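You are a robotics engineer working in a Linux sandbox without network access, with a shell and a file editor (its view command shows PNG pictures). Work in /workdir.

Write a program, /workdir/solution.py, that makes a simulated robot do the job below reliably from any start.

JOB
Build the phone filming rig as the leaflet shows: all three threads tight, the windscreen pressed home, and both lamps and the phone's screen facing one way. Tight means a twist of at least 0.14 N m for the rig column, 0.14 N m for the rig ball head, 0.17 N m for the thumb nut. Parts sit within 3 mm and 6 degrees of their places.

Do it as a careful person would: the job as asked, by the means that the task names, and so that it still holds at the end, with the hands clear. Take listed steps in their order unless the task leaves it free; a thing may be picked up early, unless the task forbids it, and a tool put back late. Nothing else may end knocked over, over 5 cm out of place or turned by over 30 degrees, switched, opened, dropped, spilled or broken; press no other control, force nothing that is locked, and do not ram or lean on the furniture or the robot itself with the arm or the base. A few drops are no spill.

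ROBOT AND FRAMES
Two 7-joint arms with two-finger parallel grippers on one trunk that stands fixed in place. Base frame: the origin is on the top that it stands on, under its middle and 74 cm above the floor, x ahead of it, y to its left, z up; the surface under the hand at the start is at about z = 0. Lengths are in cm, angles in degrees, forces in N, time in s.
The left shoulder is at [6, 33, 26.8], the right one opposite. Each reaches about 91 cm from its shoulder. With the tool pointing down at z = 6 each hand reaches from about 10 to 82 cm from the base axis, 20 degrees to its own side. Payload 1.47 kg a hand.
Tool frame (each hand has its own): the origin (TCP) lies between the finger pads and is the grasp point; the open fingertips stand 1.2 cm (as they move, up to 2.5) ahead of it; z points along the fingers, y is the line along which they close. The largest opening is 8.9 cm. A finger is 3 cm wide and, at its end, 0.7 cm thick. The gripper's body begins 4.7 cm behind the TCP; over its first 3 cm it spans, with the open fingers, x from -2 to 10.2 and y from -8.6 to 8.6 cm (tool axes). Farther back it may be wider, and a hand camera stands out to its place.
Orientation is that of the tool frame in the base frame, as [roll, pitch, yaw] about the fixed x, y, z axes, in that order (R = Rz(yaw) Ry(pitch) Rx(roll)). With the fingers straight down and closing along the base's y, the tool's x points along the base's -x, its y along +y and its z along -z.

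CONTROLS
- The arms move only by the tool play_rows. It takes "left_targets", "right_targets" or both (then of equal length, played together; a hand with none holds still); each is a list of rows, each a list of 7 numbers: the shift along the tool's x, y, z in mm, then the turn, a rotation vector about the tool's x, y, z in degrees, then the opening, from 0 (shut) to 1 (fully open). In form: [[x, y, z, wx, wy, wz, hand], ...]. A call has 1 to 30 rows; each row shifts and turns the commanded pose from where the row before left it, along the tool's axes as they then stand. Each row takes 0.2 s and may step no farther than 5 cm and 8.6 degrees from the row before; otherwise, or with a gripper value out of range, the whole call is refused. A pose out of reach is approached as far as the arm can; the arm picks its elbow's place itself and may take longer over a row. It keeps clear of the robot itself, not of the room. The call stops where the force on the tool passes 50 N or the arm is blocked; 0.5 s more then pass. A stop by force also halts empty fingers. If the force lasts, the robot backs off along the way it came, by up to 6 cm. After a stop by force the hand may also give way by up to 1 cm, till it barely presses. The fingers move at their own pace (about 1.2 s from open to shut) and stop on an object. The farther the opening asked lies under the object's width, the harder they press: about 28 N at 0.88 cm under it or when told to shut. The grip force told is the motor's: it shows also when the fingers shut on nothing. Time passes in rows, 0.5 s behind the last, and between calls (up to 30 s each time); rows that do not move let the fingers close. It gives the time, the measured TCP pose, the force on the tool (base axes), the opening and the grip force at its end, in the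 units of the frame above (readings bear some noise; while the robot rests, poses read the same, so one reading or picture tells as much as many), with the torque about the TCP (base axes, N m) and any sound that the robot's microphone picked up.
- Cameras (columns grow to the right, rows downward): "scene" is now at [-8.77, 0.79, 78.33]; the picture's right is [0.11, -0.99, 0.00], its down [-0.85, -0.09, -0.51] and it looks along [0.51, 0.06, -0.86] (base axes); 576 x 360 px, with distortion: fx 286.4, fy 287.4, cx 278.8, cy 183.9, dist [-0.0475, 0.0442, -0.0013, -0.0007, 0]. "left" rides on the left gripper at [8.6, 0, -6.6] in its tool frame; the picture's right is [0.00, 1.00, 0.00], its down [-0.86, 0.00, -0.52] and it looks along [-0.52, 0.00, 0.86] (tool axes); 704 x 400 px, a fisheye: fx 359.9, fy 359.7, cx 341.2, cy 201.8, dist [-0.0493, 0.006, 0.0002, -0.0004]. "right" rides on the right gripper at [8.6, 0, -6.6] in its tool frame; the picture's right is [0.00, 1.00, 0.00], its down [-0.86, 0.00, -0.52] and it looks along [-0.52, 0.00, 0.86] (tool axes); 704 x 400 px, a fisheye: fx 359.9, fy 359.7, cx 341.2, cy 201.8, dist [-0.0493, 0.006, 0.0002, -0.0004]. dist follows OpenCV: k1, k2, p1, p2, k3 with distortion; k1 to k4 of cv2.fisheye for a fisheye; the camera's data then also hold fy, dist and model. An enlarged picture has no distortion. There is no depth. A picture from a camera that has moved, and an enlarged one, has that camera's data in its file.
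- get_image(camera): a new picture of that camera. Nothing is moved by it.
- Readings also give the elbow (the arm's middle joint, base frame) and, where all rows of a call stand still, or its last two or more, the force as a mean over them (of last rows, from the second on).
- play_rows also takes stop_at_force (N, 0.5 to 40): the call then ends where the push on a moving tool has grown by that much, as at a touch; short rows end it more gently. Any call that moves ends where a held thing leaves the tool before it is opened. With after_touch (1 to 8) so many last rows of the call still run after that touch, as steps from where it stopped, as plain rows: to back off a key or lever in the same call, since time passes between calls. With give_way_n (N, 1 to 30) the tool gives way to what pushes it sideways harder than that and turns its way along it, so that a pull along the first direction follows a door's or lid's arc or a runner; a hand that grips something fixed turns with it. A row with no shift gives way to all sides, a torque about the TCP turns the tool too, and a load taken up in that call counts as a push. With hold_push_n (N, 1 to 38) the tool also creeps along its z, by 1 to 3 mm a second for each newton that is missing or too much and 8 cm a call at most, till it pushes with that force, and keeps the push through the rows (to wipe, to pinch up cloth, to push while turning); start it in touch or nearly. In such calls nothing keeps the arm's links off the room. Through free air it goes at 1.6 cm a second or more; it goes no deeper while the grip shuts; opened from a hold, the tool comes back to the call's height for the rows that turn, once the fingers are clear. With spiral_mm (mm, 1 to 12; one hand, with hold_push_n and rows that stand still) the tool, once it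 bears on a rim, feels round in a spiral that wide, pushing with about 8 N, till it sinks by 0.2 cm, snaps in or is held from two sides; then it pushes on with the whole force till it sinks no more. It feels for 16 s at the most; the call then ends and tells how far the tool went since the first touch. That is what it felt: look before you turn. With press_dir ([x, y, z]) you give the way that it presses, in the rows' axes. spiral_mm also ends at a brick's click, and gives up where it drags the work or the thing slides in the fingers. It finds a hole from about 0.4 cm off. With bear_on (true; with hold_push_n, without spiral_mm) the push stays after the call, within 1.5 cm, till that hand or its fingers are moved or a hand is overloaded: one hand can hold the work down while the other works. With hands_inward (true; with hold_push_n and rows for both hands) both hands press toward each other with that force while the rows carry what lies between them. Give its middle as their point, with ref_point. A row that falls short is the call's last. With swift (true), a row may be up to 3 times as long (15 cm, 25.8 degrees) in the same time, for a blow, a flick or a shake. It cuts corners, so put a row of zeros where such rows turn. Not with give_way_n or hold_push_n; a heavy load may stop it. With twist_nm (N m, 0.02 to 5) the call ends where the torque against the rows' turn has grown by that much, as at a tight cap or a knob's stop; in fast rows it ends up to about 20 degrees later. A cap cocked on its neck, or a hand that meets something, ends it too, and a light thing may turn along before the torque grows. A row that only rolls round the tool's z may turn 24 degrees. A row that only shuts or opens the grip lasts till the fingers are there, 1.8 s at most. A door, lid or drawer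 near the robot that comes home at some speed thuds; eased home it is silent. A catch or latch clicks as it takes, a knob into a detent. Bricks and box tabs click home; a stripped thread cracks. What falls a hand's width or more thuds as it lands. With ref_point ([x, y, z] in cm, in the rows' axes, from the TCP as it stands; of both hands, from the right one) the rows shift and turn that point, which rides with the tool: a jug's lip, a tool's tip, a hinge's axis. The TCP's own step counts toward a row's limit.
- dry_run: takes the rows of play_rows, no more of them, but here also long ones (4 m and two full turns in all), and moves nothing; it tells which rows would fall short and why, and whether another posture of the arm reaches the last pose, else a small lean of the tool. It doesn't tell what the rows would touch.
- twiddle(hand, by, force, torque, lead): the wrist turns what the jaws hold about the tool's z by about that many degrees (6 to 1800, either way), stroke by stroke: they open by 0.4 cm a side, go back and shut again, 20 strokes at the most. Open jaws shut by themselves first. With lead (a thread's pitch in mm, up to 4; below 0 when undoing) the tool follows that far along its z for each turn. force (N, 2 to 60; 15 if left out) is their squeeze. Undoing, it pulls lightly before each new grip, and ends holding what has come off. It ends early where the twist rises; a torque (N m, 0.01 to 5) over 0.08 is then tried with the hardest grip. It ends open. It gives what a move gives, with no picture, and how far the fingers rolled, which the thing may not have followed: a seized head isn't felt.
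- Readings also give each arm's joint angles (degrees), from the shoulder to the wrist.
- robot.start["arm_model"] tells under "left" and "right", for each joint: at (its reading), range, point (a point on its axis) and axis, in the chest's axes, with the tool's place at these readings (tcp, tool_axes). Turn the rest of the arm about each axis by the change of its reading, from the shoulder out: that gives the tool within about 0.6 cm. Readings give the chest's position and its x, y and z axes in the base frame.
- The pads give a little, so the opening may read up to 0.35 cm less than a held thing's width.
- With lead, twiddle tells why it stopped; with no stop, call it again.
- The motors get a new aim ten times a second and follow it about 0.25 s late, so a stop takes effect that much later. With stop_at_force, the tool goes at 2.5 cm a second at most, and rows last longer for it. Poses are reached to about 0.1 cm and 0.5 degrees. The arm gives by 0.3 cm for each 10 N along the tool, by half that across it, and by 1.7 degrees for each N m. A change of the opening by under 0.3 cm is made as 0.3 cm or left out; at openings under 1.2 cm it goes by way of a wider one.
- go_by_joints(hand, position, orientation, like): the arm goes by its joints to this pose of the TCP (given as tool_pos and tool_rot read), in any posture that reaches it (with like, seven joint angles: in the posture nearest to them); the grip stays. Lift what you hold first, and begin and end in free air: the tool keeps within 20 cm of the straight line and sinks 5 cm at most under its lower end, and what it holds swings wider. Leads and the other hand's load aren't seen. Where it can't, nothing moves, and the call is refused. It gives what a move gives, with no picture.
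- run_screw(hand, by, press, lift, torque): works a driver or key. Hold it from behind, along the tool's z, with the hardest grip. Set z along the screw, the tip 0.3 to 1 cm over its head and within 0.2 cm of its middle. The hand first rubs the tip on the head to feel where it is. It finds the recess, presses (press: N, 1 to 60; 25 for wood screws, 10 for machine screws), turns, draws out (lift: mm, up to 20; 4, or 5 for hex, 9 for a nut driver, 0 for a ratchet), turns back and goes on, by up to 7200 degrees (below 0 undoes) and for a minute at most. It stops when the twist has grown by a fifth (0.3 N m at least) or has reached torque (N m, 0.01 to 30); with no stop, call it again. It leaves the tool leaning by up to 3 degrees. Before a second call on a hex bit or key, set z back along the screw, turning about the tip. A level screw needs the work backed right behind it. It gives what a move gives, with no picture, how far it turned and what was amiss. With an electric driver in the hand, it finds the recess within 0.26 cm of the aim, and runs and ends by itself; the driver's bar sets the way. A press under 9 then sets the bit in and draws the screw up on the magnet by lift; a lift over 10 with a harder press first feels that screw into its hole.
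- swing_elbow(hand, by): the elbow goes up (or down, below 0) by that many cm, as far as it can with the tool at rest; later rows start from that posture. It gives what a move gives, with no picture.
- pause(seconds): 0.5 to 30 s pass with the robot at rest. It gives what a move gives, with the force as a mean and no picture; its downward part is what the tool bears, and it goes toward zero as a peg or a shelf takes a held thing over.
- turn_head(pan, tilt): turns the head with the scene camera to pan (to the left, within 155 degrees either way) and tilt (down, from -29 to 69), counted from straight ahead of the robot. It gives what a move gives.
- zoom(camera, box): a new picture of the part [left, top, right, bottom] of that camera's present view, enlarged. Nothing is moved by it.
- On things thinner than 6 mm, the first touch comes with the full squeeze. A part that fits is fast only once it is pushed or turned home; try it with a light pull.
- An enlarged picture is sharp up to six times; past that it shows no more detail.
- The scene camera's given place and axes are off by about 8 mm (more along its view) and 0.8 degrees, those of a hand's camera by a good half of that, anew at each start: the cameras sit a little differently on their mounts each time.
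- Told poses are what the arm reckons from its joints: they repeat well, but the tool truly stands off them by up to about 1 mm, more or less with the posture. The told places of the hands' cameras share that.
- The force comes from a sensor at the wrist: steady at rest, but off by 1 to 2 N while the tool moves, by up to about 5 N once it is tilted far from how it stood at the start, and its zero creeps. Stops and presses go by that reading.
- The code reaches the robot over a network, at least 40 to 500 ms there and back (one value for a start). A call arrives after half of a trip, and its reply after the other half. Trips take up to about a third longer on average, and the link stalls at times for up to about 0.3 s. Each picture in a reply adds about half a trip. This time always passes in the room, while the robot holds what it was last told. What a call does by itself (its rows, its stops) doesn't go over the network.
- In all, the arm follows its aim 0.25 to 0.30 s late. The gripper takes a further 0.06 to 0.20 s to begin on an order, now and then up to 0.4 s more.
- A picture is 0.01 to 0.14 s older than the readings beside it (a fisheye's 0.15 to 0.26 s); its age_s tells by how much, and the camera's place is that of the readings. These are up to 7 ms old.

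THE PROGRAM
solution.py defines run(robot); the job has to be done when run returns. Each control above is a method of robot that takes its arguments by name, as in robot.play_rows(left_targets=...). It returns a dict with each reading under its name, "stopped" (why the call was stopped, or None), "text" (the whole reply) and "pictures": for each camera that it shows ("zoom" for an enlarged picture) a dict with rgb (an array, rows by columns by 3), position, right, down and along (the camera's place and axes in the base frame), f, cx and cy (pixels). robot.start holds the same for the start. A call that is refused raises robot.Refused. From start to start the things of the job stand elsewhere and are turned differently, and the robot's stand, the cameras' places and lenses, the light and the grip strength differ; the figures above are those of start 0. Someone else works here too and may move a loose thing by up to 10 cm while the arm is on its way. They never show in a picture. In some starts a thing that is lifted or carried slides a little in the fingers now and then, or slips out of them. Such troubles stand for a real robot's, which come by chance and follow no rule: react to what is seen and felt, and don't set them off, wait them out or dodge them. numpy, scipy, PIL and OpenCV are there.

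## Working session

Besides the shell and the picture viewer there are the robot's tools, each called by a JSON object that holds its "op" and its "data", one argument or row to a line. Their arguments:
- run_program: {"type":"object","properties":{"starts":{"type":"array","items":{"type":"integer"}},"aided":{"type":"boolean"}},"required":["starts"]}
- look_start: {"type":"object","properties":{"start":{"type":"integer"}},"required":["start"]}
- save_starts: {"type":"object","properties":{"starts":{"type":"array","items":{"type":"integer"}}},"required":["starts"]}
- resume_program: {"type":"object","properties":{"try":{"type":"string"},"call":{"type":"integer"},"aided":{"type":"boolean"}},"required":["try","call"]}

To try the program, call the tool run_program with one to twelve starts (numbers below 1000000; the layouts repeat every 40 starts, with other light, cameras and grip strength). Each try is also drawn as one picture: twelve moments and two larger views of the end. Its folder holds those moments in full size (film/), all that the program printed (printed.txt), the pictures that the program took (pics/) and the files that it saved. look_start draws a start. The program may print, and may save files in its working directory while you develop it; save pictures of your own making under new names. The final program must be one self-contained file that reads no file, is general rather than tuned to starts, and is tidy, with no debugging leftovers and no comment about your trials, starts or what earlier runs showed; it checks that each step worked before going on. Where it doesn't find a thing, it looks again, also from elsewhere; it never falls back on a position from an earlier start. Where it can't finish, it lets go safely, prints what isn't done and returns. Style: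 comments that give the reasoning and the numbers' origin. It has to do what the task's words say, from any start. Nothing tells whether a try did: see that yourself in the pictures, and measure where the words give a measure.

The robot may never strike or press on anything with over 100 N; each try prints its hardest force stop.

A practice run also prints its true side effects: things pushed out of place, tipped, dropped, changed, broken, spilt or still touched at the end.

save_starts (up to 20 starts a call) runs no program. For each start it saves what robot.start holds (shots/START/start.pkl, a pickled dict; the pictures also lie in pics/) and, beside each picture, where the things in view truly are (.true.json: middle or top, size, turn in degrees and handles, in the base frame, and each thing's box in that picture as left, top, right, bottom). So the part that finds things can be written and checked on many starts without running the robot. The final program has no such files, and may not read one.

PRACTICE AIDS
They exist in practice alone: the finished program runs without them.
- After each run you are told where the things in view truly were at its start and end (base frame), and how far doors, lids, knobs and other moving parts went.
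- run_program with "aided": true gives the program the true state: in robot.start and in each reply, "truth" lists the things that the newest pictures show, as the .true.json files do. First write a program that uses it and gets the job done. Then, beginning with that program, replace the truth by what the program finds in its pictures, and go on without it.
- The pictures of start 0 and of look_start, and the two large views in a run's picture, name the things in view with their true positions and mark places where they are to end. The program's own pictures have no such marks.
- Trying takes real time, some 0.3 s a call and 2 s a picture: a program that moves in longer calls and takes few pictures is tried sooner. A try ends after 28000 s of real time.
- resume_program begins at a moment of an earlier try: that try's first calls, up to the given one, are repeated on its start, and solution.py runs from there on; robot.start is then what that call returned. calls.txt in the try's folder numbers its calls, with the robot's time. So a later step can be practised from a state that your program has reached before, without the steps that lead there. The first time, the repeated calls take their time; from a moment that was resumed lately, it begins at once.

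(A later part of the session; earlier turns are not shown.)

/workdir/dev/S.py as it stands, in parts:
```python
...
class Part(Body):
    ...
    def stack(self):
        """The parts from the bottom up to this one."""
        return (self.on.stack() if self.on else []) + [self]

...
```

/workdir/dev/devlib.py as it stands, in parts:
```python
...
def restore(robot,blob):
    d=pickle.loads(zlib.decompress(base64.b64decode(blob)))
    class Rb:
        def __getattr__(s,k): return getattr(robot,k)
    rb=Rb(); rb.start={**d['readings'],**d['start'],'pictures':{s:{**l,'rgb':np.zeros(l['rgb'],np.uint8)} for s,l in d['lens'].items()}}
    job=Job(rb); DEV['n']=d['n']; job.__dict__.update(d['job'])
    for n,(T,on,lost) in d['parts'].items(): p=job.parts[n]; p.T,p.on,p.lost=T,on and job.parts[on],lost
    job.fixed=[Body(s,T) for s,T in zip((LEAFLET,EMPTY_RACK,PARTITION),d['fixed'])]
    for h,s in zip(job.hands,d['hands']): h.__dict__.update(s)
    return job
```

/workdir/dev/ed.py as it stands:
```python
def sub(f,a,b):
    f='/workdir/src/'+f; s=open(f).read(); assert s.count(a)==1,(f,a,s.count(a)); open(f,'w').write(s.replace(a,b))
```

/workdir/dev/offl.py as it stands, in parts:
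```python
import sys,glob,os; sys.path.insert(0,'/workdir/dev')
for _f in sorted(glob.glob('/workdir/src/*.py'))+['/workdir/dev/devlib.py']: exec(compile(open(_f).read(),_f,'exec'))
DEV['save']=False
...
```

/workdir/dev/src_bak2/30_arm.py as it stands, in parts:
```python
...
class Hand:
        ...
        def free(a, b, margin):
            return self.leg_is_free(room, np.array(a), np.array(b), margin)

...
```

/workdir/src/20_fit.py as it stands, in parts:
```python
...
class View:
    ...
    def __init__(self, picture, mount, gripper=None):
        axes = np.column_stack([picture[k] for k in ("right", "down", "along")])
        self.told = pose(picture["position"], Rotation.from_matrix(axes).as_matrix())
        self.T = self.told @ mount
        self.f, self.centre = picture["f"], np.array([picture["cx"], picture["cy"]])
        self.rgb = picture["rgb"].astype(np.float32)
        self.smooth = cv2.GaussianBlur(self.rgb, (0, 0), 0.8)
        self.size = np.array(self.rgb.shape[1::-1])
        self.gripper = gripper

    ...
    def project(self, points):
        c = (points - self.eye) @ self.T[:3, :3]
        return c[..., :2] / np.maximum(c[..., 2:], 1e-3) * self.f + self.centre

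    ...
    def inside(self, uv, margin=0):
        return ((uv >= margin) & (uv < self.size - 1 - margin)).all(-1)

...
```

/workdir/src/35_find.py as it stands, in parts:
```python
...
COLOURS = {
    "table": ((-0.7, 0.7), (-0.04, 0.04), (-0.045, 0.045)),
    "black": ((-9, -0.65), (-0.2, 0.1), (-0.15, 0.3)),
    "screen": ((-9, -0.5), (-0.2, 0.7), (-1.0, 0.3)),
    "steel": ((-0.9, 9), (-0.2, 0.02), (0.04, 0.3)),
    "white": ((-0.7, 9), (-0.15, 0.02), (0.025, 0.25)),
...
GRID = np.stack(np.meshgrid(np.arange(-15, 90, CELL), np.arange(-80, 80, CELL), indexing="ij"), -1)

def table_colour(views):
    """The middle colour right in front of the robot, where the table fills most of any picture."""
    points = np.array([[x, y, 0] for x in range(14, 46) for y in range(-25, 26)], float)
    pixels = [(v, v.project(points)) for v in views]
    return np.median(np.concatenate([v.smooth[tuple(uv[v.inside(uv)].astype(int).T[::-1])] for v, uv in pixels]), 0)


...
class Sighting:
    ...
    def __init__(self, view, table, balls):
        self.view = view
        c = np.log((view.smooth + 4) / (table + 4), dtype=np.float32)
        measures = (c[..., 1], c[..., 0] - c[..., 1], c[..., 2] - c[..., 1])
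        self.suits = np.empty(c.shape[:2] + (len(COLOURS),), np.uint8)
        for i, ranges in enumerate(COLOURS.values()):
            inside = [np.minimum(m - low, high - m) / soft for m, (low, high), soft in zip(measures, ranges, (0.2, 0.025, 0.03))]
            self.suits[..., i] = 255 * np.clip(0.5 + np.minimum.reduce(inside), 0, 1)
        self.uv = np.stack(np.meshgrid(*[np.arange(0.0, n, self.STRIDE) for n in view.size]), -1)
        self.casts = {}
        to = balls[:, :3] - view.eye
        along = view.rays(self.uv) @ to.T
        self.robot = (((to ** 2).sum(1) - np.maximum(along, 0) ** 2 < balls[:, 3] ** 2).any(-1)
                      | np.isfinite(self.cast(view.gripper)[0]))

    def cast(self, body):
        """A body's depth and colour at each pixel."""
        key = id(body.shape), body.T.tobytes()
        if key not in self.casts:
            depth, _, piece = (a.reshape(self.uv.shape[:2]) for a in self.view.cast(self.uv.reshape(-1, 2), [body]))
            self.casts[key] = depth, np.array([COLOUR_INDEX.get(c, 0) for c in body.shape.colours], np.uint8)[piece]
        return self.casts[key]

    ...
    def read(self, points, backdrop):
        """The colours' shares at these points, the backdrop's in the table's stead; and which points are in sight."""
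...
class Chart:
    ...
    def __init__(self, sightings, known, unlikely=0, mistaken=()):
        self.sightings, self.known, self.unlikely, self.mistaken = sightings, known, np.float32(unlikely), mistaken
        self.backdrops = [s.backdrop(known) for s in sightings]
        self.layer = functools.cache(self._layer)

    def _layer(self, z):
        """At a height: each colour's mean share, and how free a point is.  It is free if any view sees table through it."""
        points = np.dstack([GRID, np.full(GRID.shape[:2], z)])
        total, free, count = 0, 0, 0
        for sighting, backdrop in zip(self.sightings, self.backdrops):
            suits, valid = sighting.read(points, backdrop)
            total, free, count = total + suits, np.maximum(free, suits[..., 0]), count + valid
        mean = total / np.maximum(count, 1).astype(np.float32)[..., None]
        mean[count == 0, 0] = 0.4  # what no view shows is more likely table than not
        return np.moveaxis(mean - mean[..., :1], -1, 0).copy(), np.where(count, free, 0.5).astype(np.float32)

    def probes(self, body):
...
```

```bash
cd /workdir/dev; python3 - <<'EOF'
from ed import sub
sub('35_find.py','''def table_colour(views):
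    """The middle colour right in front of the robot, where the table fills most of any picture."""
    points = np.array([[x, y, 0] for x in range(14, 46) for y in range(-25, 26)], float)
    pixels = [(v, v.project(points)) for v in views]
    return np.median(np.concatenate([v.smooth[tuple(uv[v.inside(uv)].astype(int).T[::-1])] for v, uv in pixels]), 0)
''','''def colour_measures(rgb):
    red, green, blue = np.moveaxis(np.log(rgb + 4), -1, 0)  # the 4 keeps the grain in black from counting as a colour
    return np.stack([green, red - green, blue - green])


def table_colour(views):
    """The middle colour right in front of the robot, where the table fills most of what the gripper leaves free."""
    points, pixels = np.array([[x, y, 0] for x in range(14, 46) for y in range(-25, 26)], float), []
    for view in views:
        uv = view.project(points)
        u, v = uv[view.inside(uv) & (view.cast(uv, [view.gripper])[1] < 0)].astype(int).T
        pixels.append(view.smooth[v, u])
    return np.median(colour_measures(np.concatenate(pixels)), 1)
''')
sub('35_find.py','''        c = np.log((view.smooth + 4) / (table + 4), dtype=np.float32)
        measures = (c[..., 1], c[..., 0] - c[..., 1], c[..., 2] - c[..., 1])
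        self.suits = np.empty(c.shape[:2] + (len(COLOURS),), np.uint8)
''','''        measures = colour_measures(view.smooth) - table[:, None, None]
        self.suits = np.empty(measures.shape[1:] + (len(COLOURS),), np.uint8)
''')
sub('35_find.py','''        self.layer = functools.cache(self._layer)

    def _layer(self, z):
        """At a height: each colour's mean share, and how free a point is.  It is free if any view sees table through it."""
        points = np.dstack([GRID, np.full(GRID.shape[:2], z)])
''','''        self.layers = {}

    def layer(self, z):
        """At a height: each colour's mean share, and how free a point is.  It is free if any view sees table through it."""
        if z in self.layers:
            return self.layers[z]
        points = np.dstack([GRID, np.full(GRID.shape[:2], z)])
''')
sub('35_find.py','''        return np.moveaxis(mean - mean[..., :1], -1, 0).copy(), np.where(count, free, 0.5).astype(np.float32)
''','''        self.layers[z] = np.moveaxis(mean - mean[..., :1], -1, 0).copy(), np.where(count, free, 0.5).astype(np.float32)
        return self.layers[z]
''')
sub('20_fit.py','''        self.rgb = picture["rgb"].astype(np.float32)
        self.smooth = cv2.GaussianBlur(self.rgb, (0, 0), 0.8)
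        self.size = np.array(self.rgb.shape[1::-1])
''','''        self.smooth = cv2.GaussianBlur(picture["rgb"].astype(np.float32), (0, 0), 0.8)
        self.size = np.array(self.smooth.shape[1::-1])
''')
s=open('devlib.py').read()
s=s.replace("    for h,s in zip(job.hands,d['hands']): h.__dict__.update(s)\n","    for h,s in zip(job.hands,d['hands']):\n        h.__dict__.update(s)\n        if h.table_colour[0]>20: h.table_colour=colour_measures(h.table_colour)\n")+"View.rgb=property(lambda s:s.smooth)\n"
open('devlib.py','w').write(s)
EOF
grep -n "\.rgb\|functools" ../src/*.py; export OMP_NUM_THREADS=1 OPENBLAS_NUM_THREADS=1 FULL=1; (python3 sv2.py 0 2 > /tmp/a.txt 2>&1 &); python3 sv2.py 1 2 | cut -c1-330; sleep 20; cat /tmp/a.txt | cut -c1-330
```

```text
../src/00_head.py:9:import functools
../src/50_plan.py:183:        leaning = functools.partial(plan_step, job, step, upright_tool=False)
126 True 3.5/11 0.7/2 7.9/0 True True 15s 0.76 1.02 0.77 0.74 0.98 0.71 0.82 0.99 0.95 0.97 0.75 0.86 0.80 0.98 0.87 | bas 0.3/0 col 0.3/-1 bal 0.3/0 bar 0.3/0 nut 0.2/0 lam 0.3/0 cra 0.3/0 mic 0.2/-2 lam 0.2/0 win 0.3/0 whi 0.3/0 pho 0.3/0 ora 0.3/0 0.3/0 0.3/0 7.3/0 296 MB
137 True 2.0/4 0.0/2 6.2/0 True True 15s 0.91 1.06 0.82 0.72 0.98 0.76 0.82 0.97 0.87 0.98 0.85 0.80 0.81 1.00 0.85 | bas 0.0/0 col 0.1/1 bal 0.1/0 bar 0.2/0 nut 0.1/0 lam 0.1/0 cra 0.0/0 mic 0.1/-1 lam 0.0/0 win 0.1/0 whi 0.1/0 pho 0.1/0 ora 0.1/0 0.1/0 0.1/0 6.2/0 411 MB
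55 True 2.7/7 0.0/2 3.4/0 True True 14s 0.86 1.02 0.74 0.81 0.98 0.81 0.85 0.92 0.89 0.86 0.83 0.84 0.83 0.98 0.89 | bas 0.2/0 col 0.2/0 bal 0.2/0 bar 0.3/0 nut 0.3/0 lam 0.2/0 cra 0.1/0 mic 0.2/-2 lam 0.0/0 win 0.2/0 whi 0.3/0 pho 0.3/0 ora 0.3/0 0.2/0 0.3/0 3.4/0 414 MB
62 True 3.2/11 0.7/2 8.4/3 True True 16s 0.83 1.02 0.75 0.69 0.98 0.69 0.86 0.89 0.82 0.97 0.81 0.76 0.89 0.82 0.76 | bas 0.1/0 col 0.2/0 bal 0.1/0 bar 0.1/0 nut 0.2/0 lam 0.1/0 cra 0.2/0 mic 0.0/6 lam 0.2/0 win 0.1/0 whi 0.2/0 pho 0.2/0 ora 0.2/0 0.2/2 0.2/0 9.2/2 417 MB
205 True 4.0/16 0.5/2 7.4/3 True True 15s 0.80 0.94 0.77 0.76 0.92 0.71 0.82 0.96 0.90 0.94 0.77 0.82 0.88 0.88 0.85 | bas 0.2/0 col 0.2/0 bal 0.2/0 bar 0.2/0 nut 0.2/0 lam 0.2/0 cra 0.1/0 mic 0.2/0 lam 0.2/0 win 0.2/0 whi 0.2/0 pho 0.3/0 ora 0.2/0 0.3/1 0.2/0 7.6/4 420 MB
212 True 3.4/10 0.5/2 9.9/9 True True 15s 0.86 1.02 0.74 0.75 0.95 0.76 0.86 0.95 0.91 0.99 0.74 0.87 0.87 0.98 0.76 | bas 0.1/0 col 0.1/0 bal 0.1/0 bar 0.2/0 nut 0.2/0 lam 0.2/0 cra 0.1/0 mic 0.1/0 lam 0.1/0 win 0.2/0 whi 0.1/0 pho 0.1/0 ora 0.1/0 0.2/0 0.1/0 9.8/9 426 MB
216 True 1.8/8 0.5/2 2.2/0 True True 15s 0.83 1.04 0.84 0.81 0.99 0.72 0.84 0.98 0.85 0.99 0.81 0.88 0.86 1.00 0.82 | bas 0.1/0 col 0.2/0 bal 0.1/0 bar 0.0/0 nut 0.1/0 lam 0.1/0 cra 0.2/0 mic 0.1/-1 lam 0.2/0 win 0.1/0 whi 0.2/0 pho 0.1/0 ora 0.1/0 0.2/1 0.1/0 1.7/0 429 MB
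242 True 2.8/6 1.0/2 4.9/1 True True 15s 0.85 1.00 0.73 0.76 0.96 0.71 0.79 0.90 0.91 0.99 0.82 0.84 0.79 0.92 0.78 | bas 0.2/0 col 0.3/0 bal 0.2/0 bar 0.2/0 nut 0.2/0 lam 0.3/0 cra 0.2/0 mic 0.2/0 lam 0.3/0 win 0.2/1 whi 0.1/0 pho 0.3/0 ora 0.2/0 0.3/1 0.2/0 5.5/1 436 MB
257 True 1.9/7 0.0/2 4.6/4 True True 15s 0.82 1.04 0.68 0.66 0.98 0.74 0.80 1.00 0.89 1.00 0.82 0.81 0.84 0.99 0.89 | bas 0.1/0 col 0.2/0 bal 0.1/0 bar 0.2/0 nut 0.1/0 lam 0.1/0 cra 0.1/0 mic 0.0/0 lam 0.1/0 win 0.2/0 whi 0.0/0 pho 0.0/0 ora 0.0/0 0.2/1 0.0/0 6.5/0 440 MB
271 True 0.7/1 0.0/2 3.3/0 True True 15s 0.85 1.00 0.73 0.78 0.96 0.72 0.86 0.88 0.93 0.96 0.81 0.83 0.73 0.90 0.89 | bas 0.1/0 col 0.2/-1 bal 0.1/0 bar 0.1/0 nut 0.2/0 lam 0.1/0 cra 0.1/0 mic 0.0/0 lam 0.1/0 win 0.1/0 whi 0.0/0 pho 0.0/0 ora 0.0/0 0.2/0 0.0/0 3.8/0 443 MB
288 True 5.2/18 1.1/5 5.3/1 True True 15s 0.80 0.95 0.63 0.75 0.94 0.76 0.82 0.99 0.84 0.97 0.81 0.83 0.84 0.92 0.75 | bas 0.1/0 col 0.1/0 bal 0.1/0 bar 0.1/0 nut 0.2/0 lam 0.2/0 cra 0.1/0 mic 0.1/-4 lam 0.1/0 win 0.1/0 whi 0.1/0 pho 0.1/0 ora 0.1/0 0.3/0 0.1/0 3.0/2 446 MB
294 True 1.2/1 1.1/2 5.9/13 True True 15s 0.90 0.92 0.69 0.67 0.92 0.75 0.88 0.89 0.84 0.99 0.84 0.84 0.88 1.00 0.89 | bas 0.0/0 col 0.0/0 bal 0.1/1 bar 0.1/0 nut 0.1/0 lam 0.0/0 cra 0.0/0 mic 0.1/2 lam 0.1/0 win 0.1/0 whi 0.1/0 pho 0.1/0 ora 0.1/0 0.3/0 0.1/0 6.3/12 450 MB
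299 True 2.1/4 0.0/2 5.5/1 True True 14s 0.85 1.04 0.80 0.80 0.95 0.71 0.84 0.94 0.92 0.98 0.82 0.81 0.92 0.98 0.82 | bas 0.1/0 col 0.2/1 bal 0.1/1 bar 0.1/0 nut 0.1/0 lam 0.1/0 cra 0.1/0 mic 0.1/0 lam 0.1/0 win 0.1/0 whi 0.1/0 pho 0.1/0 ora 0.1/0 0.2/0 0.1/0 4.8/0 452 MB
303 True 4.2/7 0.0/2 8.1/7 True False 15s 0.80 1.04 0.74 0.57 0.99 0.68 0.81 0.86 0.95 0.98 0.83 0.51 0.75 0.91 0.81 | bas 0.2/0 col 0.2/0 bal 0.2/1 bar 0.2/0 nut 0.2/0 lam 0.2/1 cra 0.1/0 microphone LOST lam 0.2/0 win 0.2/0 whi 0.1/0 pho 0.1/0 ora 0.1/0 2.7/7 0.1/0 8.5/7 457 MB
306 True 2.9/9 0.7/5 6.9/3 True True 16s 0.82 0.97 0.51 0.73 0.97 0.73 0.84 0.98 0.95 0.72 0.84 0.76 0.80 0.91 0.83 | bas 0.1/0 col 0.1/0 bal 0.1/0 bar 0.2/0 nut 0.1/0 lam 0.1/0 cra 0.1/0 mic 0.0/0 lam 0.1/0 win 0.1/0 whi 0.0/0 pho 0.0/0 ora 0.0/0 0.0/1 0.0/0 6.9/2 461 MB
309 True 3.0/7 0.5/2 13.6/2 True True 15s 0.83 0.92 0.79 0.74 0.95 0.70 0.80 0.91 0.87 0.99 0.82 0.81 0.82 0.98 0.63 | bas 0.1/0 col 0.2/0 bal 0.1/0 bar 0.2/0 nut 0.1/0 lam 0.1/0 cra 0.1/0 mic 0.1/1 lam 0.1/0 win 0.1/0 whi 0.0/0 pho 0.0/0 ora 0.0/0 0.1/1 0.0/0 13.8/2 465 MB
120 True 3.5/8 0.5/2 7.8/0 True True 15s 0.77 1.03 0.69 0.76 0.96 0.75 0.84 0.91 0.98 0.99 0.83 0.85 0.85 1.00 0.93 | bas 0.2/0 col 0.2/0 bal 0.1/0 bar 0.2/0 nut 0.2/0 lam 0.2/0 cra 0.1/0 mic 0.1/0 lam 0.2/0 win 0.1/-1 whi 0.2/0 pho 0.2/0 ora 0.2/0 0.3/1 0.2/0 8.8/0 297 MB
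131 True 2.9/7 0.0/2 6.3/3 True True 15s 0.80 1.04 0.74 0.62 0.96 0.64 0.84 0.94 0.94 0.92 0.85 0.82 0.80 0.97 0.87 | bas 0.2/0 col 0.2/0 bal 0.2/0 bar 0.1/0 nut 0.1/0 lam 0.1/0 cra 0.1/0 mic 0.2/0 lam 0.3/0 win 0.1/0 whi 0.1/0 pho 0.1/0 ora 0.1/0 0.7/1 0.1/0 6.3/3 414 MB
44 True 3.0/7 0.7/2 6.5/1 True True 15s 0.83 1.04 0.70 0.74 0.98 0.78 0.85 0.97 0.97 0.98 0.81 0.88 0.86 0.98 0.90 | bas 0.0/0 col 0.1/0 bal 0.0/0 bar 0.1/0 nut 0.0/0 lam 0.1/0 cra 0.1/0 mic 0.0/0 lam 0.1/0 win 0.1/1 whi 0.0/0 pho 0.0/0 ora 0.0/0 0.2/1 0.0/0 6.9/2 414 MB
57 True 2.4/4 1.0/2 3.6/2 True True 16s 0.82 0.97 0.78 0.70 0.98 0.80 0.84 0.88 0.93 0.99 0.84 0.82 0.87 0.99 0.88 | bas 0.1/0 col 0.2/0 bal 0.1/0 bar 0.1/0 nut 0.1/0 lam 0.2/0 cra 0.2/0 mic 0.1/0 lam 0.1/0 win 0.2/0 whi 0.1/0 pho 0.1/0 ora 0.1/0 0.2/0 0.1/0 5.0/1 416 MB
202 True 3.7/6 0.0/2 5.3/1 True True 15s 0.77 1.00 0.66 0.76 0.98 0.75 0.87 0.90 0.90 0.99 0.82 0.83 0.83 0.98 0.89 | bas 0.1/0 col 0.1/0 bal 0.1/0 bar 0.1/0 nut 0.1/0 lam 0.1/0 cra 0.1/0 mic 0.0/1 lam 0.1/0 win 0.1/0 whi 0.1/0 pho 0.1/0 ora 0.1/0 0.3/0 0.1/0 5.6/1 425 MB
209 True 2.0/7 0.0/2 7.6/1 True True 14s 0.84 1.00 0.90 0.72 0.99 0.76 0.86 0.92 0.98 0.93 0.81 0.84 0.79 0.94 0.86 | bas 0.0/0 col 0.0/0 bal 0.1/0 bar 0.2/0 nut 0.0/0 lam 0.0/-1 cra 0.1/0 mic 0.1/1 lam 0.1/0 win 0.0/0 whi 0.0/0 pho 0.0/0 ora 0.0/0 0.1/0 0.0/0 7.5/1 428 MB
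215 True 3.8/7 1.1/2 1.6/5 True True 14s 0.85 0.93 0.84 0.80 0.98 0.77 0.86 0.87 0.83 0.98 0.86 0.76 0.77 0.98 0.85 | bas 0.1/0 col 0.1/0 bal 0.0/0 bar 0.1/0 nut 0.1/0 lam 0.1/0 cra 0.2/0 mic 0.1/2 lam 0.2/0 win 0.1/0 whi 0.2/0 pho 0.2/0 ora 0.2/0 0.2/1 0.2/0 2.1/1 432 MB
240 True 2.1/5 0.0/2 8.9/0 True True 15s 0.78 1.01 0.65 0.75 0.98 0.60 0.83 0.91 0.86 0.86 0.85 0.72 0.76 0.96 0.86 | bas 0.1/0 col 0.3/0 bal 0.2/0 bar 0.1/0 nut 0.1/0 lam 0.1/-1 cra 0.0/0 mic 0.2/3 lam 0.2/2 win 0.1/0 whi 0.1/0 pho 0.1/0 ora 0.1/0 0.2/0 0.1/0 8.7/0 436 MB
255 True 2.7/7 0.0/2 0.4/0 True True 15s 0.88 1.03 0.90 0.81 0.97 0.80 0.86 0.88 0.83 0.99 0.82 0.78 0.83 0.92 0.89 | bas 0.1/0 col 0.1/0 bal 0.1/0 bar 0.1/0 nut 0.1/0 lam 0.1/0 cra 0.2/0 mic 0.2/0 lam 0.2/0 win 0.1/0 whi 0.1/0 pho 0.1/0 ora 0.1/0 0.1/0 0.1/0 0.4/0 436 MB
268 True 3.4/11 1.0/2 8.6/2 True True 14s 0.78 0.94 0.66 0.80 0.98 0.78 0.85 0.86 0.95 0.96 0.81 0.84 0.87 0.97 0.89 | bas 0.2/0 col 0.2/0 bal 0.2/0 bar 0.2/0 nut 0.3/0 lam 0.2/0 cra 0.2/-1 mic 0.1/0 lam 0.1/0 win 0.0/0 whi 0.1/0 pho 0.1/0 ora 0.1/0 0.4/0 0.1/0 9.5/3 445 MB
283 True 1.9/5 0.7/2 7.8/0 True True 15s 0.83 1.02 0.72 0.72 0.96 0.79 0.82 0.95 0.90 0.97 0.85 0.87 0.83 0.97 0.85 | bas 0.1/0 col 0.1/0 bal 0.1/0 bar 0.1/0 nut 0.1/0 lam 0.0/0 cra 0.0/0 mic 0.1/0 lam 0.1/0 win 0.1/0 whi 0.1/0 pho 0.2/0 ora 0.1/0 0.3/1 0.1/0 6.3/0 446 MB
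293 True 2.4/0 0.5/2 8.8/6 True True 15s 0.79 1.03 0.77 0.81 0.97 0.78 0.85 0.98 0.90 0.97 0.81 0.86 0.90 0.95 0.89 | bas 0.1/0 col 0.1/0 bal 0.2/0 bar 0.1/0 nut 0.0/0 lam 0.2/0 cra 0.2/0 mic 0.2/-1 lam 0.1/0 win 0.1/0 whi 0.2/0 pho 0.2/0 ora 0.2/0 0.2/0 0.2/0 8.8/7 448 MB
298 True 2.2/0 0.5/2 12.0/8 True True 15s 0.80 0.92 0.76 0.74 0.93 0.72 0.83 0.98 0.90 0.99 0.85 0.87 0.89 1.00 0.87 | bas 0.2/0 col 0.1/0 bal 0.1/0 bar 0.1/0 nut 0.2/0 lam 0.2/-1 cra 0.2/0 mic 0.2/0 lam 0.3/0 win 0.2/0 whi 0.2/0 pho 0.2/0 ora 0.2/0 0.4/0 0.2/0 11.6/7 452 MB
300 True 1.2/0 0.0/2 12.3/4 True True 14s 0.79 1.01 0.78 0.81 0.98 0.78 0.83 0.91 0.91 0.95 0.81 0.87 0.89 0.92 0.86 | bas 0.2/0 col 0.2/0 bal 0.3/0 bar 0.2/0 nut 0.3/0 lam 0.2/0 cra 0.1/0 mic 0.2/0 lam 0.2/0 win 0.2/0 whi 0.2/0 pho 0.2/0 ora 0.2/0 0.2/0 0.2/0 12.1/3 455 MB
305 True 1.7/3 0.7/2 11.5/5 True True 15s 0.83 1.03 0.76 0.83 0.98 0.78 0.85 1.00 0.84 0.97 0.85 0.87 0.81 0.98 0.90 | bas 0.1/0 col 0.2/0 bal 0.1/0 bar 0.1/0 nut 0.2/0 lam 0.3/0 cra 0.2/0 mic 0.2/0 lam 0.2/0 win 0.3/0 whi 0.2/0 pho 0.1/0 ora 0.2/0 0.5/0 0.2/0 10.8/4 461 MB
307 True 2.5/10 1.0/2 8.1/2 True True 15s 0.81 1.01 0.72 0.80 0.99 0.75 0.86 0.94 0.97 0.99 0.85 0.88 0.84 0.98 0.78 | bas 0.2/0 col 0.2/0 bal 0.1/0 bar 0.2/0 nut 0.1/0 lam 0.2/0 cra 0.2/0 mic 0.2/3 lam 0.2/0 win 0.2/0 whi 0.2/0 pho 0.2/0 ora 0.2/0 0.4/0 0.2/0 7.1/1 464 MB
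```

```bash
cd /workdir && ls && ls src dev | head -100 && wc -l src/* && cat dev/build.sh
```

```text
dev
pics
runs
shots
solution.py
src
start0
dev:
S.py
allT.pkl
blob.py
build.sh
ck.py
ck.sh
ck2.py
devlib.py
devlib_old.py
drop.py
e1.py
e10.py
e2.py
e20.py
e21.py
e22.py
e23.py
e3.py
e4.py
e5.py
e6.py
e7.py
e8.py
e9.py
ed.py
exp_data.py
exp_present.py
fa.txt
fake.py
fake_out.txt
fb.txt
grid.py
grid2.py
kin0.py
layouts.py
leafchk.py
lib0.py
m0.png
m1.png
m2.png
m3.png
mont.py
offl.py
p1.py
p2.py
p3.py
p4.py
p5.py
pv.py
shapefit.py
short.py
sm.py
src_bak1
src_bak2
src_bak3
src_bak4
src_bak5
sv.py
sv2.py
t1.py
t10.py
t11.py
t2.py
t20.py
t21.py
t22.py
t23.py
t24.py
t25.py
t26.py
t27.py
t3.py
t30.py
t31.py
t32.py
t33.py
t34.py
t35.py
t36.py
t37.py
t38.py
t4.py
t5.py
t6.py
t7.py
t8.py
t9.py
v.png
v0.png
v1.png
v2.png
vis.py

src:
00_head.py
10_shape.py
15_parts.py
20_fit.py
30_arm.py
    92 src/00_head.py
   101 src/10_shape.py
    61 src/15_parts.py
   247 src/20_fit.py
   483 src/30_arm.py
   262 src/35_find.py
    34 src/40_calib.py
   177 src/45_grips.py
   175 src/48_survey.py
   196 src/50_plan.py
   213 src/60_handle.py
   213 src/65_mount.py
   169 src/70_job.py
  2423 total
#!/bin/bash
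# usage: build.sh [extra files appended]
cd /workdir; cat src/*.py "$@" > solution.py; cat src/*.py > dev/S.py
```

```bash
cd /workdir && cat src/00_head.py src/10_shape.py src/15_parts.py
```

```text
"""Builds the phone filming rig of the leaflet.

Every part has a small solid model.  The hand cameras are calibrated on the rig's base, the parts are
found by matching the models' outlines, and each part is measured again just before it is gripped,
in the fingers above its place, and once it has been let go.  Lengths are in cm, angles in degrees.
"""
import collections
import contextlib
import functools
import itertools
import math

import cv2
import numpy as np
from scipy.optimize import least_squares
from scipy.spatial import ConvexHull
from scipy.spatial.transform import Rotation

UP = np.array([0.0, 0.0, 1.0])


# ---------------------------------------------------------------- poses, as 4 x 4 matrices

def pose(p=(0, 0, 0), R=None):
    T = np.eye(4)
    T[:3, 3] = p
    if R is not None:
        T[:3, :3] = R
    return T


def shift(x=0.0, y=0.0, z=0.0):
    return pose((x, y, z))


def turn(axis, degrees):
    """A turn about 'x', 'y', 'z' or a vector."""
    a = np.eye(3)["xyz".index(axis)] if isinstance(axis, str) else unit(axis)
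    return pose(R=Rotation.from_rotvec(a * degrees, degrees=True).as_matrix())


def inv(T):
    return pose(-T[:3, :3].T @ T[:3, 3], T[:3, :3].T)


def apply(T, points):
    return np.asarray(points, float) @ T[:3, :3].T + T[:3, 3]


def unit(v):
    v = np.asarray(v, float)
    return v / np.maximum(np.linalg.norm(v, axis=-1, keepdims=True), 1e-12)


def twist_pose(v):
    """The pose for a shift and a rotation vector (radians)."""
    return pose(v[:3], Rotation.from_rotvec(v[3:]).as_matrix())


def pose_twist(T):
    return np.concatenate([T[:3, 3], Rotation.from_matrix(T[:3, :3]).as_rotvec()])


def apart(A, B):
    """Distance and angle between two poses."""
    v = pose_twist(inv(A) @ B)
    return np.linalg.norm(v[:3]), math.degrees(np.linalg.norm(v[3:]))


def lean(T):
    """Angle between a pose's z axis and the vertical."""
    return math.degrees(math.acos(np.clip(T[2, 2], -1, 1)))


def heading(v):
    return math.degrees(math.atan2(v[1], v[0]))


def wrap(degrees, period=360.0):
    return (degrees + period / 2) % period - period / 2


def upright(T):
    """The pose turned the shortest way, about its origin, till its z axis is vertical."""
    axis = np.cross(T[:3, 2], UP)
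    if np.linalg.norm(axis) < 1e-9:
        axis = T[:3, 0]
    return pose(T[:3, 3], turn(axis, lean(T))[:3, :3] @ T[:3, :3])


# Fingers down and closing along y, with the hand's camera on the +x side.
DOWN = turn("x", 180)


# ---------------------------------------------------------------- solid models

def box(x, y, z, bevel=0.0):
    """Corners of a box.  Each extent is (low, high) or a half width; edges may be bevelled."""
    lo, hi = np.array([e if np.ndim(e) else (-e, e) for e in (x, y, z)], float).T
    signs = np.array(list(itertools.product((-1, 1), repeat=3)))
    inner = (lo + hi) / 2 + signs * ((hi - lo) / 2 - bevel)
    if not bevel:
        return inner
    ways = unit([w for w in itertools.product((0, 1), repeat=3) if 0 < sum(w) < 3])
    return np.concatenate([inner + signs * w * bevel for w in ways])


def lathe(*profile, sides=32):
    """Corners of a body of revolution about z, from (z, radius) pairs."""
    a = np.arange(sides) * 2 * np.pi / sides
    grow = 2 / (1 + np.cos(np.pi / sides))  # the polygon then has the circle's mean radius
    return np.concatenate([np.c_[r * grow * np.cos(a), r * grow * np.sin(a), np.full(sides, z)]
                           for z, r in profile])


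class Shape:
    """A union of convex pieces, each given as (colour, corners) and right to within `accuracy`.

    An `unseen` piece is only an obstacle.
    """

    def __init__(self, *pieces, unseen=None, accuracy=0.03):
        self.accuracy = accuracy
        self.colours = [colour for colour, _ in pieces]
        self.corners = [np.asarray(c, float) for _, c in pieces]
        self.all_corners = np.concatenate(self.corners)
        self.planes, self.balls, self.triangles, volumes = [], [], [], []
        ends, faces, owner = [], [], []
        for k, c in enumerate(self.corners):
            hull = ConvexHull(c)
            self.planes.append(np.unique(hull.equations.round(5), axis=0))
            middle = (c.min(0) + c.max(0)) / 2
            self.balls.append((middle, np.linalg.norm(c - middle, axis=1).max()))
            self.triangles.append(c[hull.simplices])
            volumes.append(hull.volume)
            for v in range(3):
                other = hull.neighbors[:, v]
                bent = (hull.equations[:, :3] * hull.equations[other, :3]).sum(1) < 0.99999
                keep = bent & (np.arange(len(other)) < other)
                ends.append(c[np.delete(hull.simplices, v, 1)[keep]])
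                faces.append(np.stack([hull.equations[keep], hull.equations[other[keep]]], 1))
                owner.append(np.full(keep.sum(), k))
        self.ends, self.faces, self.owner = map(np.concatenate, (ends, faces, owner))
        if unseen is not None:
            self.triangles.append(unseen[ConvexHull(unseen).simplices])
        self.sharp = (self.faces[:, 0, :3] * self.faces[:, 1, :3]).sum(1) < 0.5
        self.middle = (self.all_corners.min(0) + self.all_corners.max(0)) / 2
        self.centroid = np.average([middle for middle, _ in self.balls], 0, volumes)
        self.radius = np.linalg.norm(self.all_corners - self.middle, axis=1).max()
        self._cloud = None

    def cloud(self):
        """Points on the surface, close enough together that no finger fits between them."""
        if self._cloud is None:
            gap = 0.5 if self.radius < 20 else 1.5
            points = []
            for a, b, c in np.concatenate(self.triangles):
                n = int(max(np.linalg.norm(b - a), np.linalg.norm(c - a)) / gap) + 1
                i, j = np.nonzero(np.add.outer(np.arange(n + 1), np.arange(n + 1)) <= n)
                points.append(a + np.outer(i / n, b - a) + np.outer(j / n, c - a))
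            points = np.concatenate([self.all_corners] + points)
            self._cloud = points[np.unique((points / gap).round(), axis=0, return_index=True)[1]]
        return self._cloud

    def contour(self, eye, gap, creases):
        """Points, directions and pieces of the edges that an eye would see on each piece alone."""
        front = self.faces[..., :3] @ eye + self.faces[..., 3] > 0
        rim = front[:, 0] != front[:, 1]
        use = rim | (front.all(1) & self.sharp & creases)
        a, b = self.ends[use, 0], self.ends[use, 1]
        seen = np.linalg.norm(np.cross(b - a, unit(a - eye)), axis=1)
        total = np.concatenate([[0], np.cumsum(seen)])
        at = np.arange(gap / 2, total[-1], gap)
        k = np.searchsorted(total, at) - 1
        points = a[k] + (b - a)[k] * ((at - total[k]) / seen[k])[:, None]
        return points, unit(b - a)[k], self.owner[use][k], rim[use][k]

    def cast(self, eye, rays):
        """How far each ray runs to the shape (inf for a miss), and which piece it meets."""
        depth, piece = np.full(len(rays), np.inf), np.full(len(rays), -1)
        for k, (planes, (middle, radius)) in enumerate(zip(self.planes, self.balls)):
            to = middle - eye
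            near = np.nonzero(to @ to - np.maximum(rays @ to, 0) ** 2 < radius ** 2)[0]
            if not len(near):
                continue
            slope = rays[near] @ planes[:, :3].T
            slope[abs(slope) < 1e-12] = 1e-12
            t = -(planes[:, :3] @ eye + planes[:, 3]) / slope
            enter = np.where(slope < 0, t, -np.inf).max(1)
            leave = np.where(slope < 0, np.inf, t).min(1)
            hit = (enter < leave) & (enter > 0) & (enter < depth[near] - 1e-4)
            depth[near[hit]], piece[near[hit]] = enter[hit], k
        return depth, piece


# ---------------------------------------------------------------- the parts
#
# All sizes were measured on close pictures of the parts.  A part's z axis points up on the finished
# rig and starts at its underside; the lamps, the cradle and the phone face -y.

def both_sides(corners):
    return ("black", corners), ("black", corners * [-1, 1, 1])


def stud(low, high, radius):
    return "steel", lathe((low, radius), (high - 0.1, radius), (high, radius - 0.1), sides=16)


FOOT = ("black", box(1.3, 1.3, (0, 1.7), 0.05))  # its square socket takes a peg
PEGS = (-14.5, -6.4, 6.4, 14.5)
BALL_HEAD = (("black", lathe((0, 1.66), (0.08, 1.75), (3.1, 1.75), (3.63, 1.33))),
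             ("steel", lathe((3.5, 1.18), (3.9, 1.18), (4.3, 1.04), (4.62, 0.77), (4.83, 0.42), sides=24)),
             ("steel", lathe((4.83, 0.42), (5.35, 0.42), sides=16)),
             ("black", lathe((5.35, 1.9), (5.45, 1.98), (6.05, 1.98), (6.15, 1.9))), stud(6.15, 7.9, 0.28))
SHAPES = {
    "base": Shape(("black", lathe((0, 6.9), (0.1, 7.0), (1.27, 7.0), (1.6, 6.65), sides=96)),
                  ("black", lathe((1.6, 1.5), (2.0, 1.5))), stud(2.0, 2.7, 0.39)),
    "column": Shape(("black", lathe((0, 1.2), (0.05, 1.24), (0.9, 1.24))),
                    ("steel", lathe((0.9, 1.2), (6.0, 1.2))), stud(6.0, 6.7, 0.39)),
    # The ball head's side knob may point anywhere, so it is kept clear of but not matched.
    "ball head": Shape(*BALL_HEAD, unseen=lathe((1.4, 2.95), (2.8, 2.95))),
    "bar": Shape(("steel", box(16.2, 1.4, (0, 1.2), 0.05)),
                 *[("brass", np.concatenate([box(0.5, 0.5, (1.2, 2.22)), box(0.35, 0.35, (1.2, 2.4))]) + [x, 0, 0])
                   for x in PEGS]),
    # The nut's eight lobes stand about 0.6 mm in and out of this mean radius.
    "nut": Shape(("brass", lathe((0, 0.68), (0.06, 0.75), (0.75, 0.75))),
                 ("blue", lathe((0.75, 0.7), (0.88, 1.17), (1.97, 1.17), (2.1, 0.85))), accuracy=0.06),
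    "lamp": Shape(FOOT, ("black", box(2.9, (-1.0, 1.2), (1.7, 6.7), 0.12)),
                  *both_sides(box((2.6, 2.9), (-1.6, -1.0), (2.0, 6.7), 0.04)),
                  *both_sides(box((2.2, 2.6), (-1.6, -1.4), (2.0, 6.6))),
                  ("black", box(2.9, (-1.6, -1.0), (1.7, 2.0), 0.04)),
                  ("panel", box(2.4, (-1.02, -0.98), (2.3, 6.25)))),
    "cradle": Shape(FOOT, ("black", box(4.05, (-0.68, 0.9), (1.7, 2.2), 0.08)),
                    ("black", box(4.05, (0.48, 0.9), (2.2, 7.0), 0.1)),
                    *both_sides(box((3.66, 4.05), (-0.68, 0.48), (2.2, 6.2), 0.04)),
                    *both_sides(box((3.15, 3.66), (-0.68, -0.48), (2.2, 6.05)))),
    "microphone": Shape(FOOT, ("black", lathe((1.7, 0.95), (5.2, 0.95))),
                        ("steel", lathe((5.2, 0.95), (7.3, 0.95), (7.6, 0.72)))),
    "windscreen": Shape(("red", lathe((0, 1.7), (3.15, 1.7), (3.83, 1.58), (4.39, 1.18), (4.7, 0.47)))),
    "phone": Shape(("teal", np.concatenate([
        apply(shift(x, 0, z) @ turn("x", 90), lathe((-0.43, 0.7), (-0.31, 0.8), (0.31, 0.8), (0.43, 0.7), sides=16))
        for x in (-2.8, 2.8) for z in (0.8, 14.0)])),
        ("screen", box(3.2, (-0.44, -0.42), (0.4, 14.4))), ("screen", box((0.85, 3.05), (0.42, 0.44), (11.8, 14.2)))),
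    **{colour + " filter": Shape((colour, np.concatenate([box(2.55, 0.15, (0.12, 4.7)), box(2.43, 0.07, (0, 4.7))])),
                                 (colour, box(1.1, 0.15, (4.7, 6.4)))) for colour in ("white", "orange")},
}

# Where the wooden rack holds its things.
RACK = {"white filter": shift(0, -4.5, 1.6), "orange filter": shift(0, -0.5, 1.6), "phone": shift(0, 4.0, 0.6)}
EMPTY_RACK = Shape(("wood", box(4.8, 6.0, (0, 2.6))))
# The leaflet is a card that leans on a prop, and a partition stands behind it.
LEAFLET = Shape(("paper", np.array([[x, y, z] for x in (-21, 21) for y, z in ((-9.65, 0), (9.65, 0), (3.7, 26.5))])),
                accuracy=0.3)
PARTITION = Shape(("paper", box(80, (0, 0.2), (0, 36))))
```

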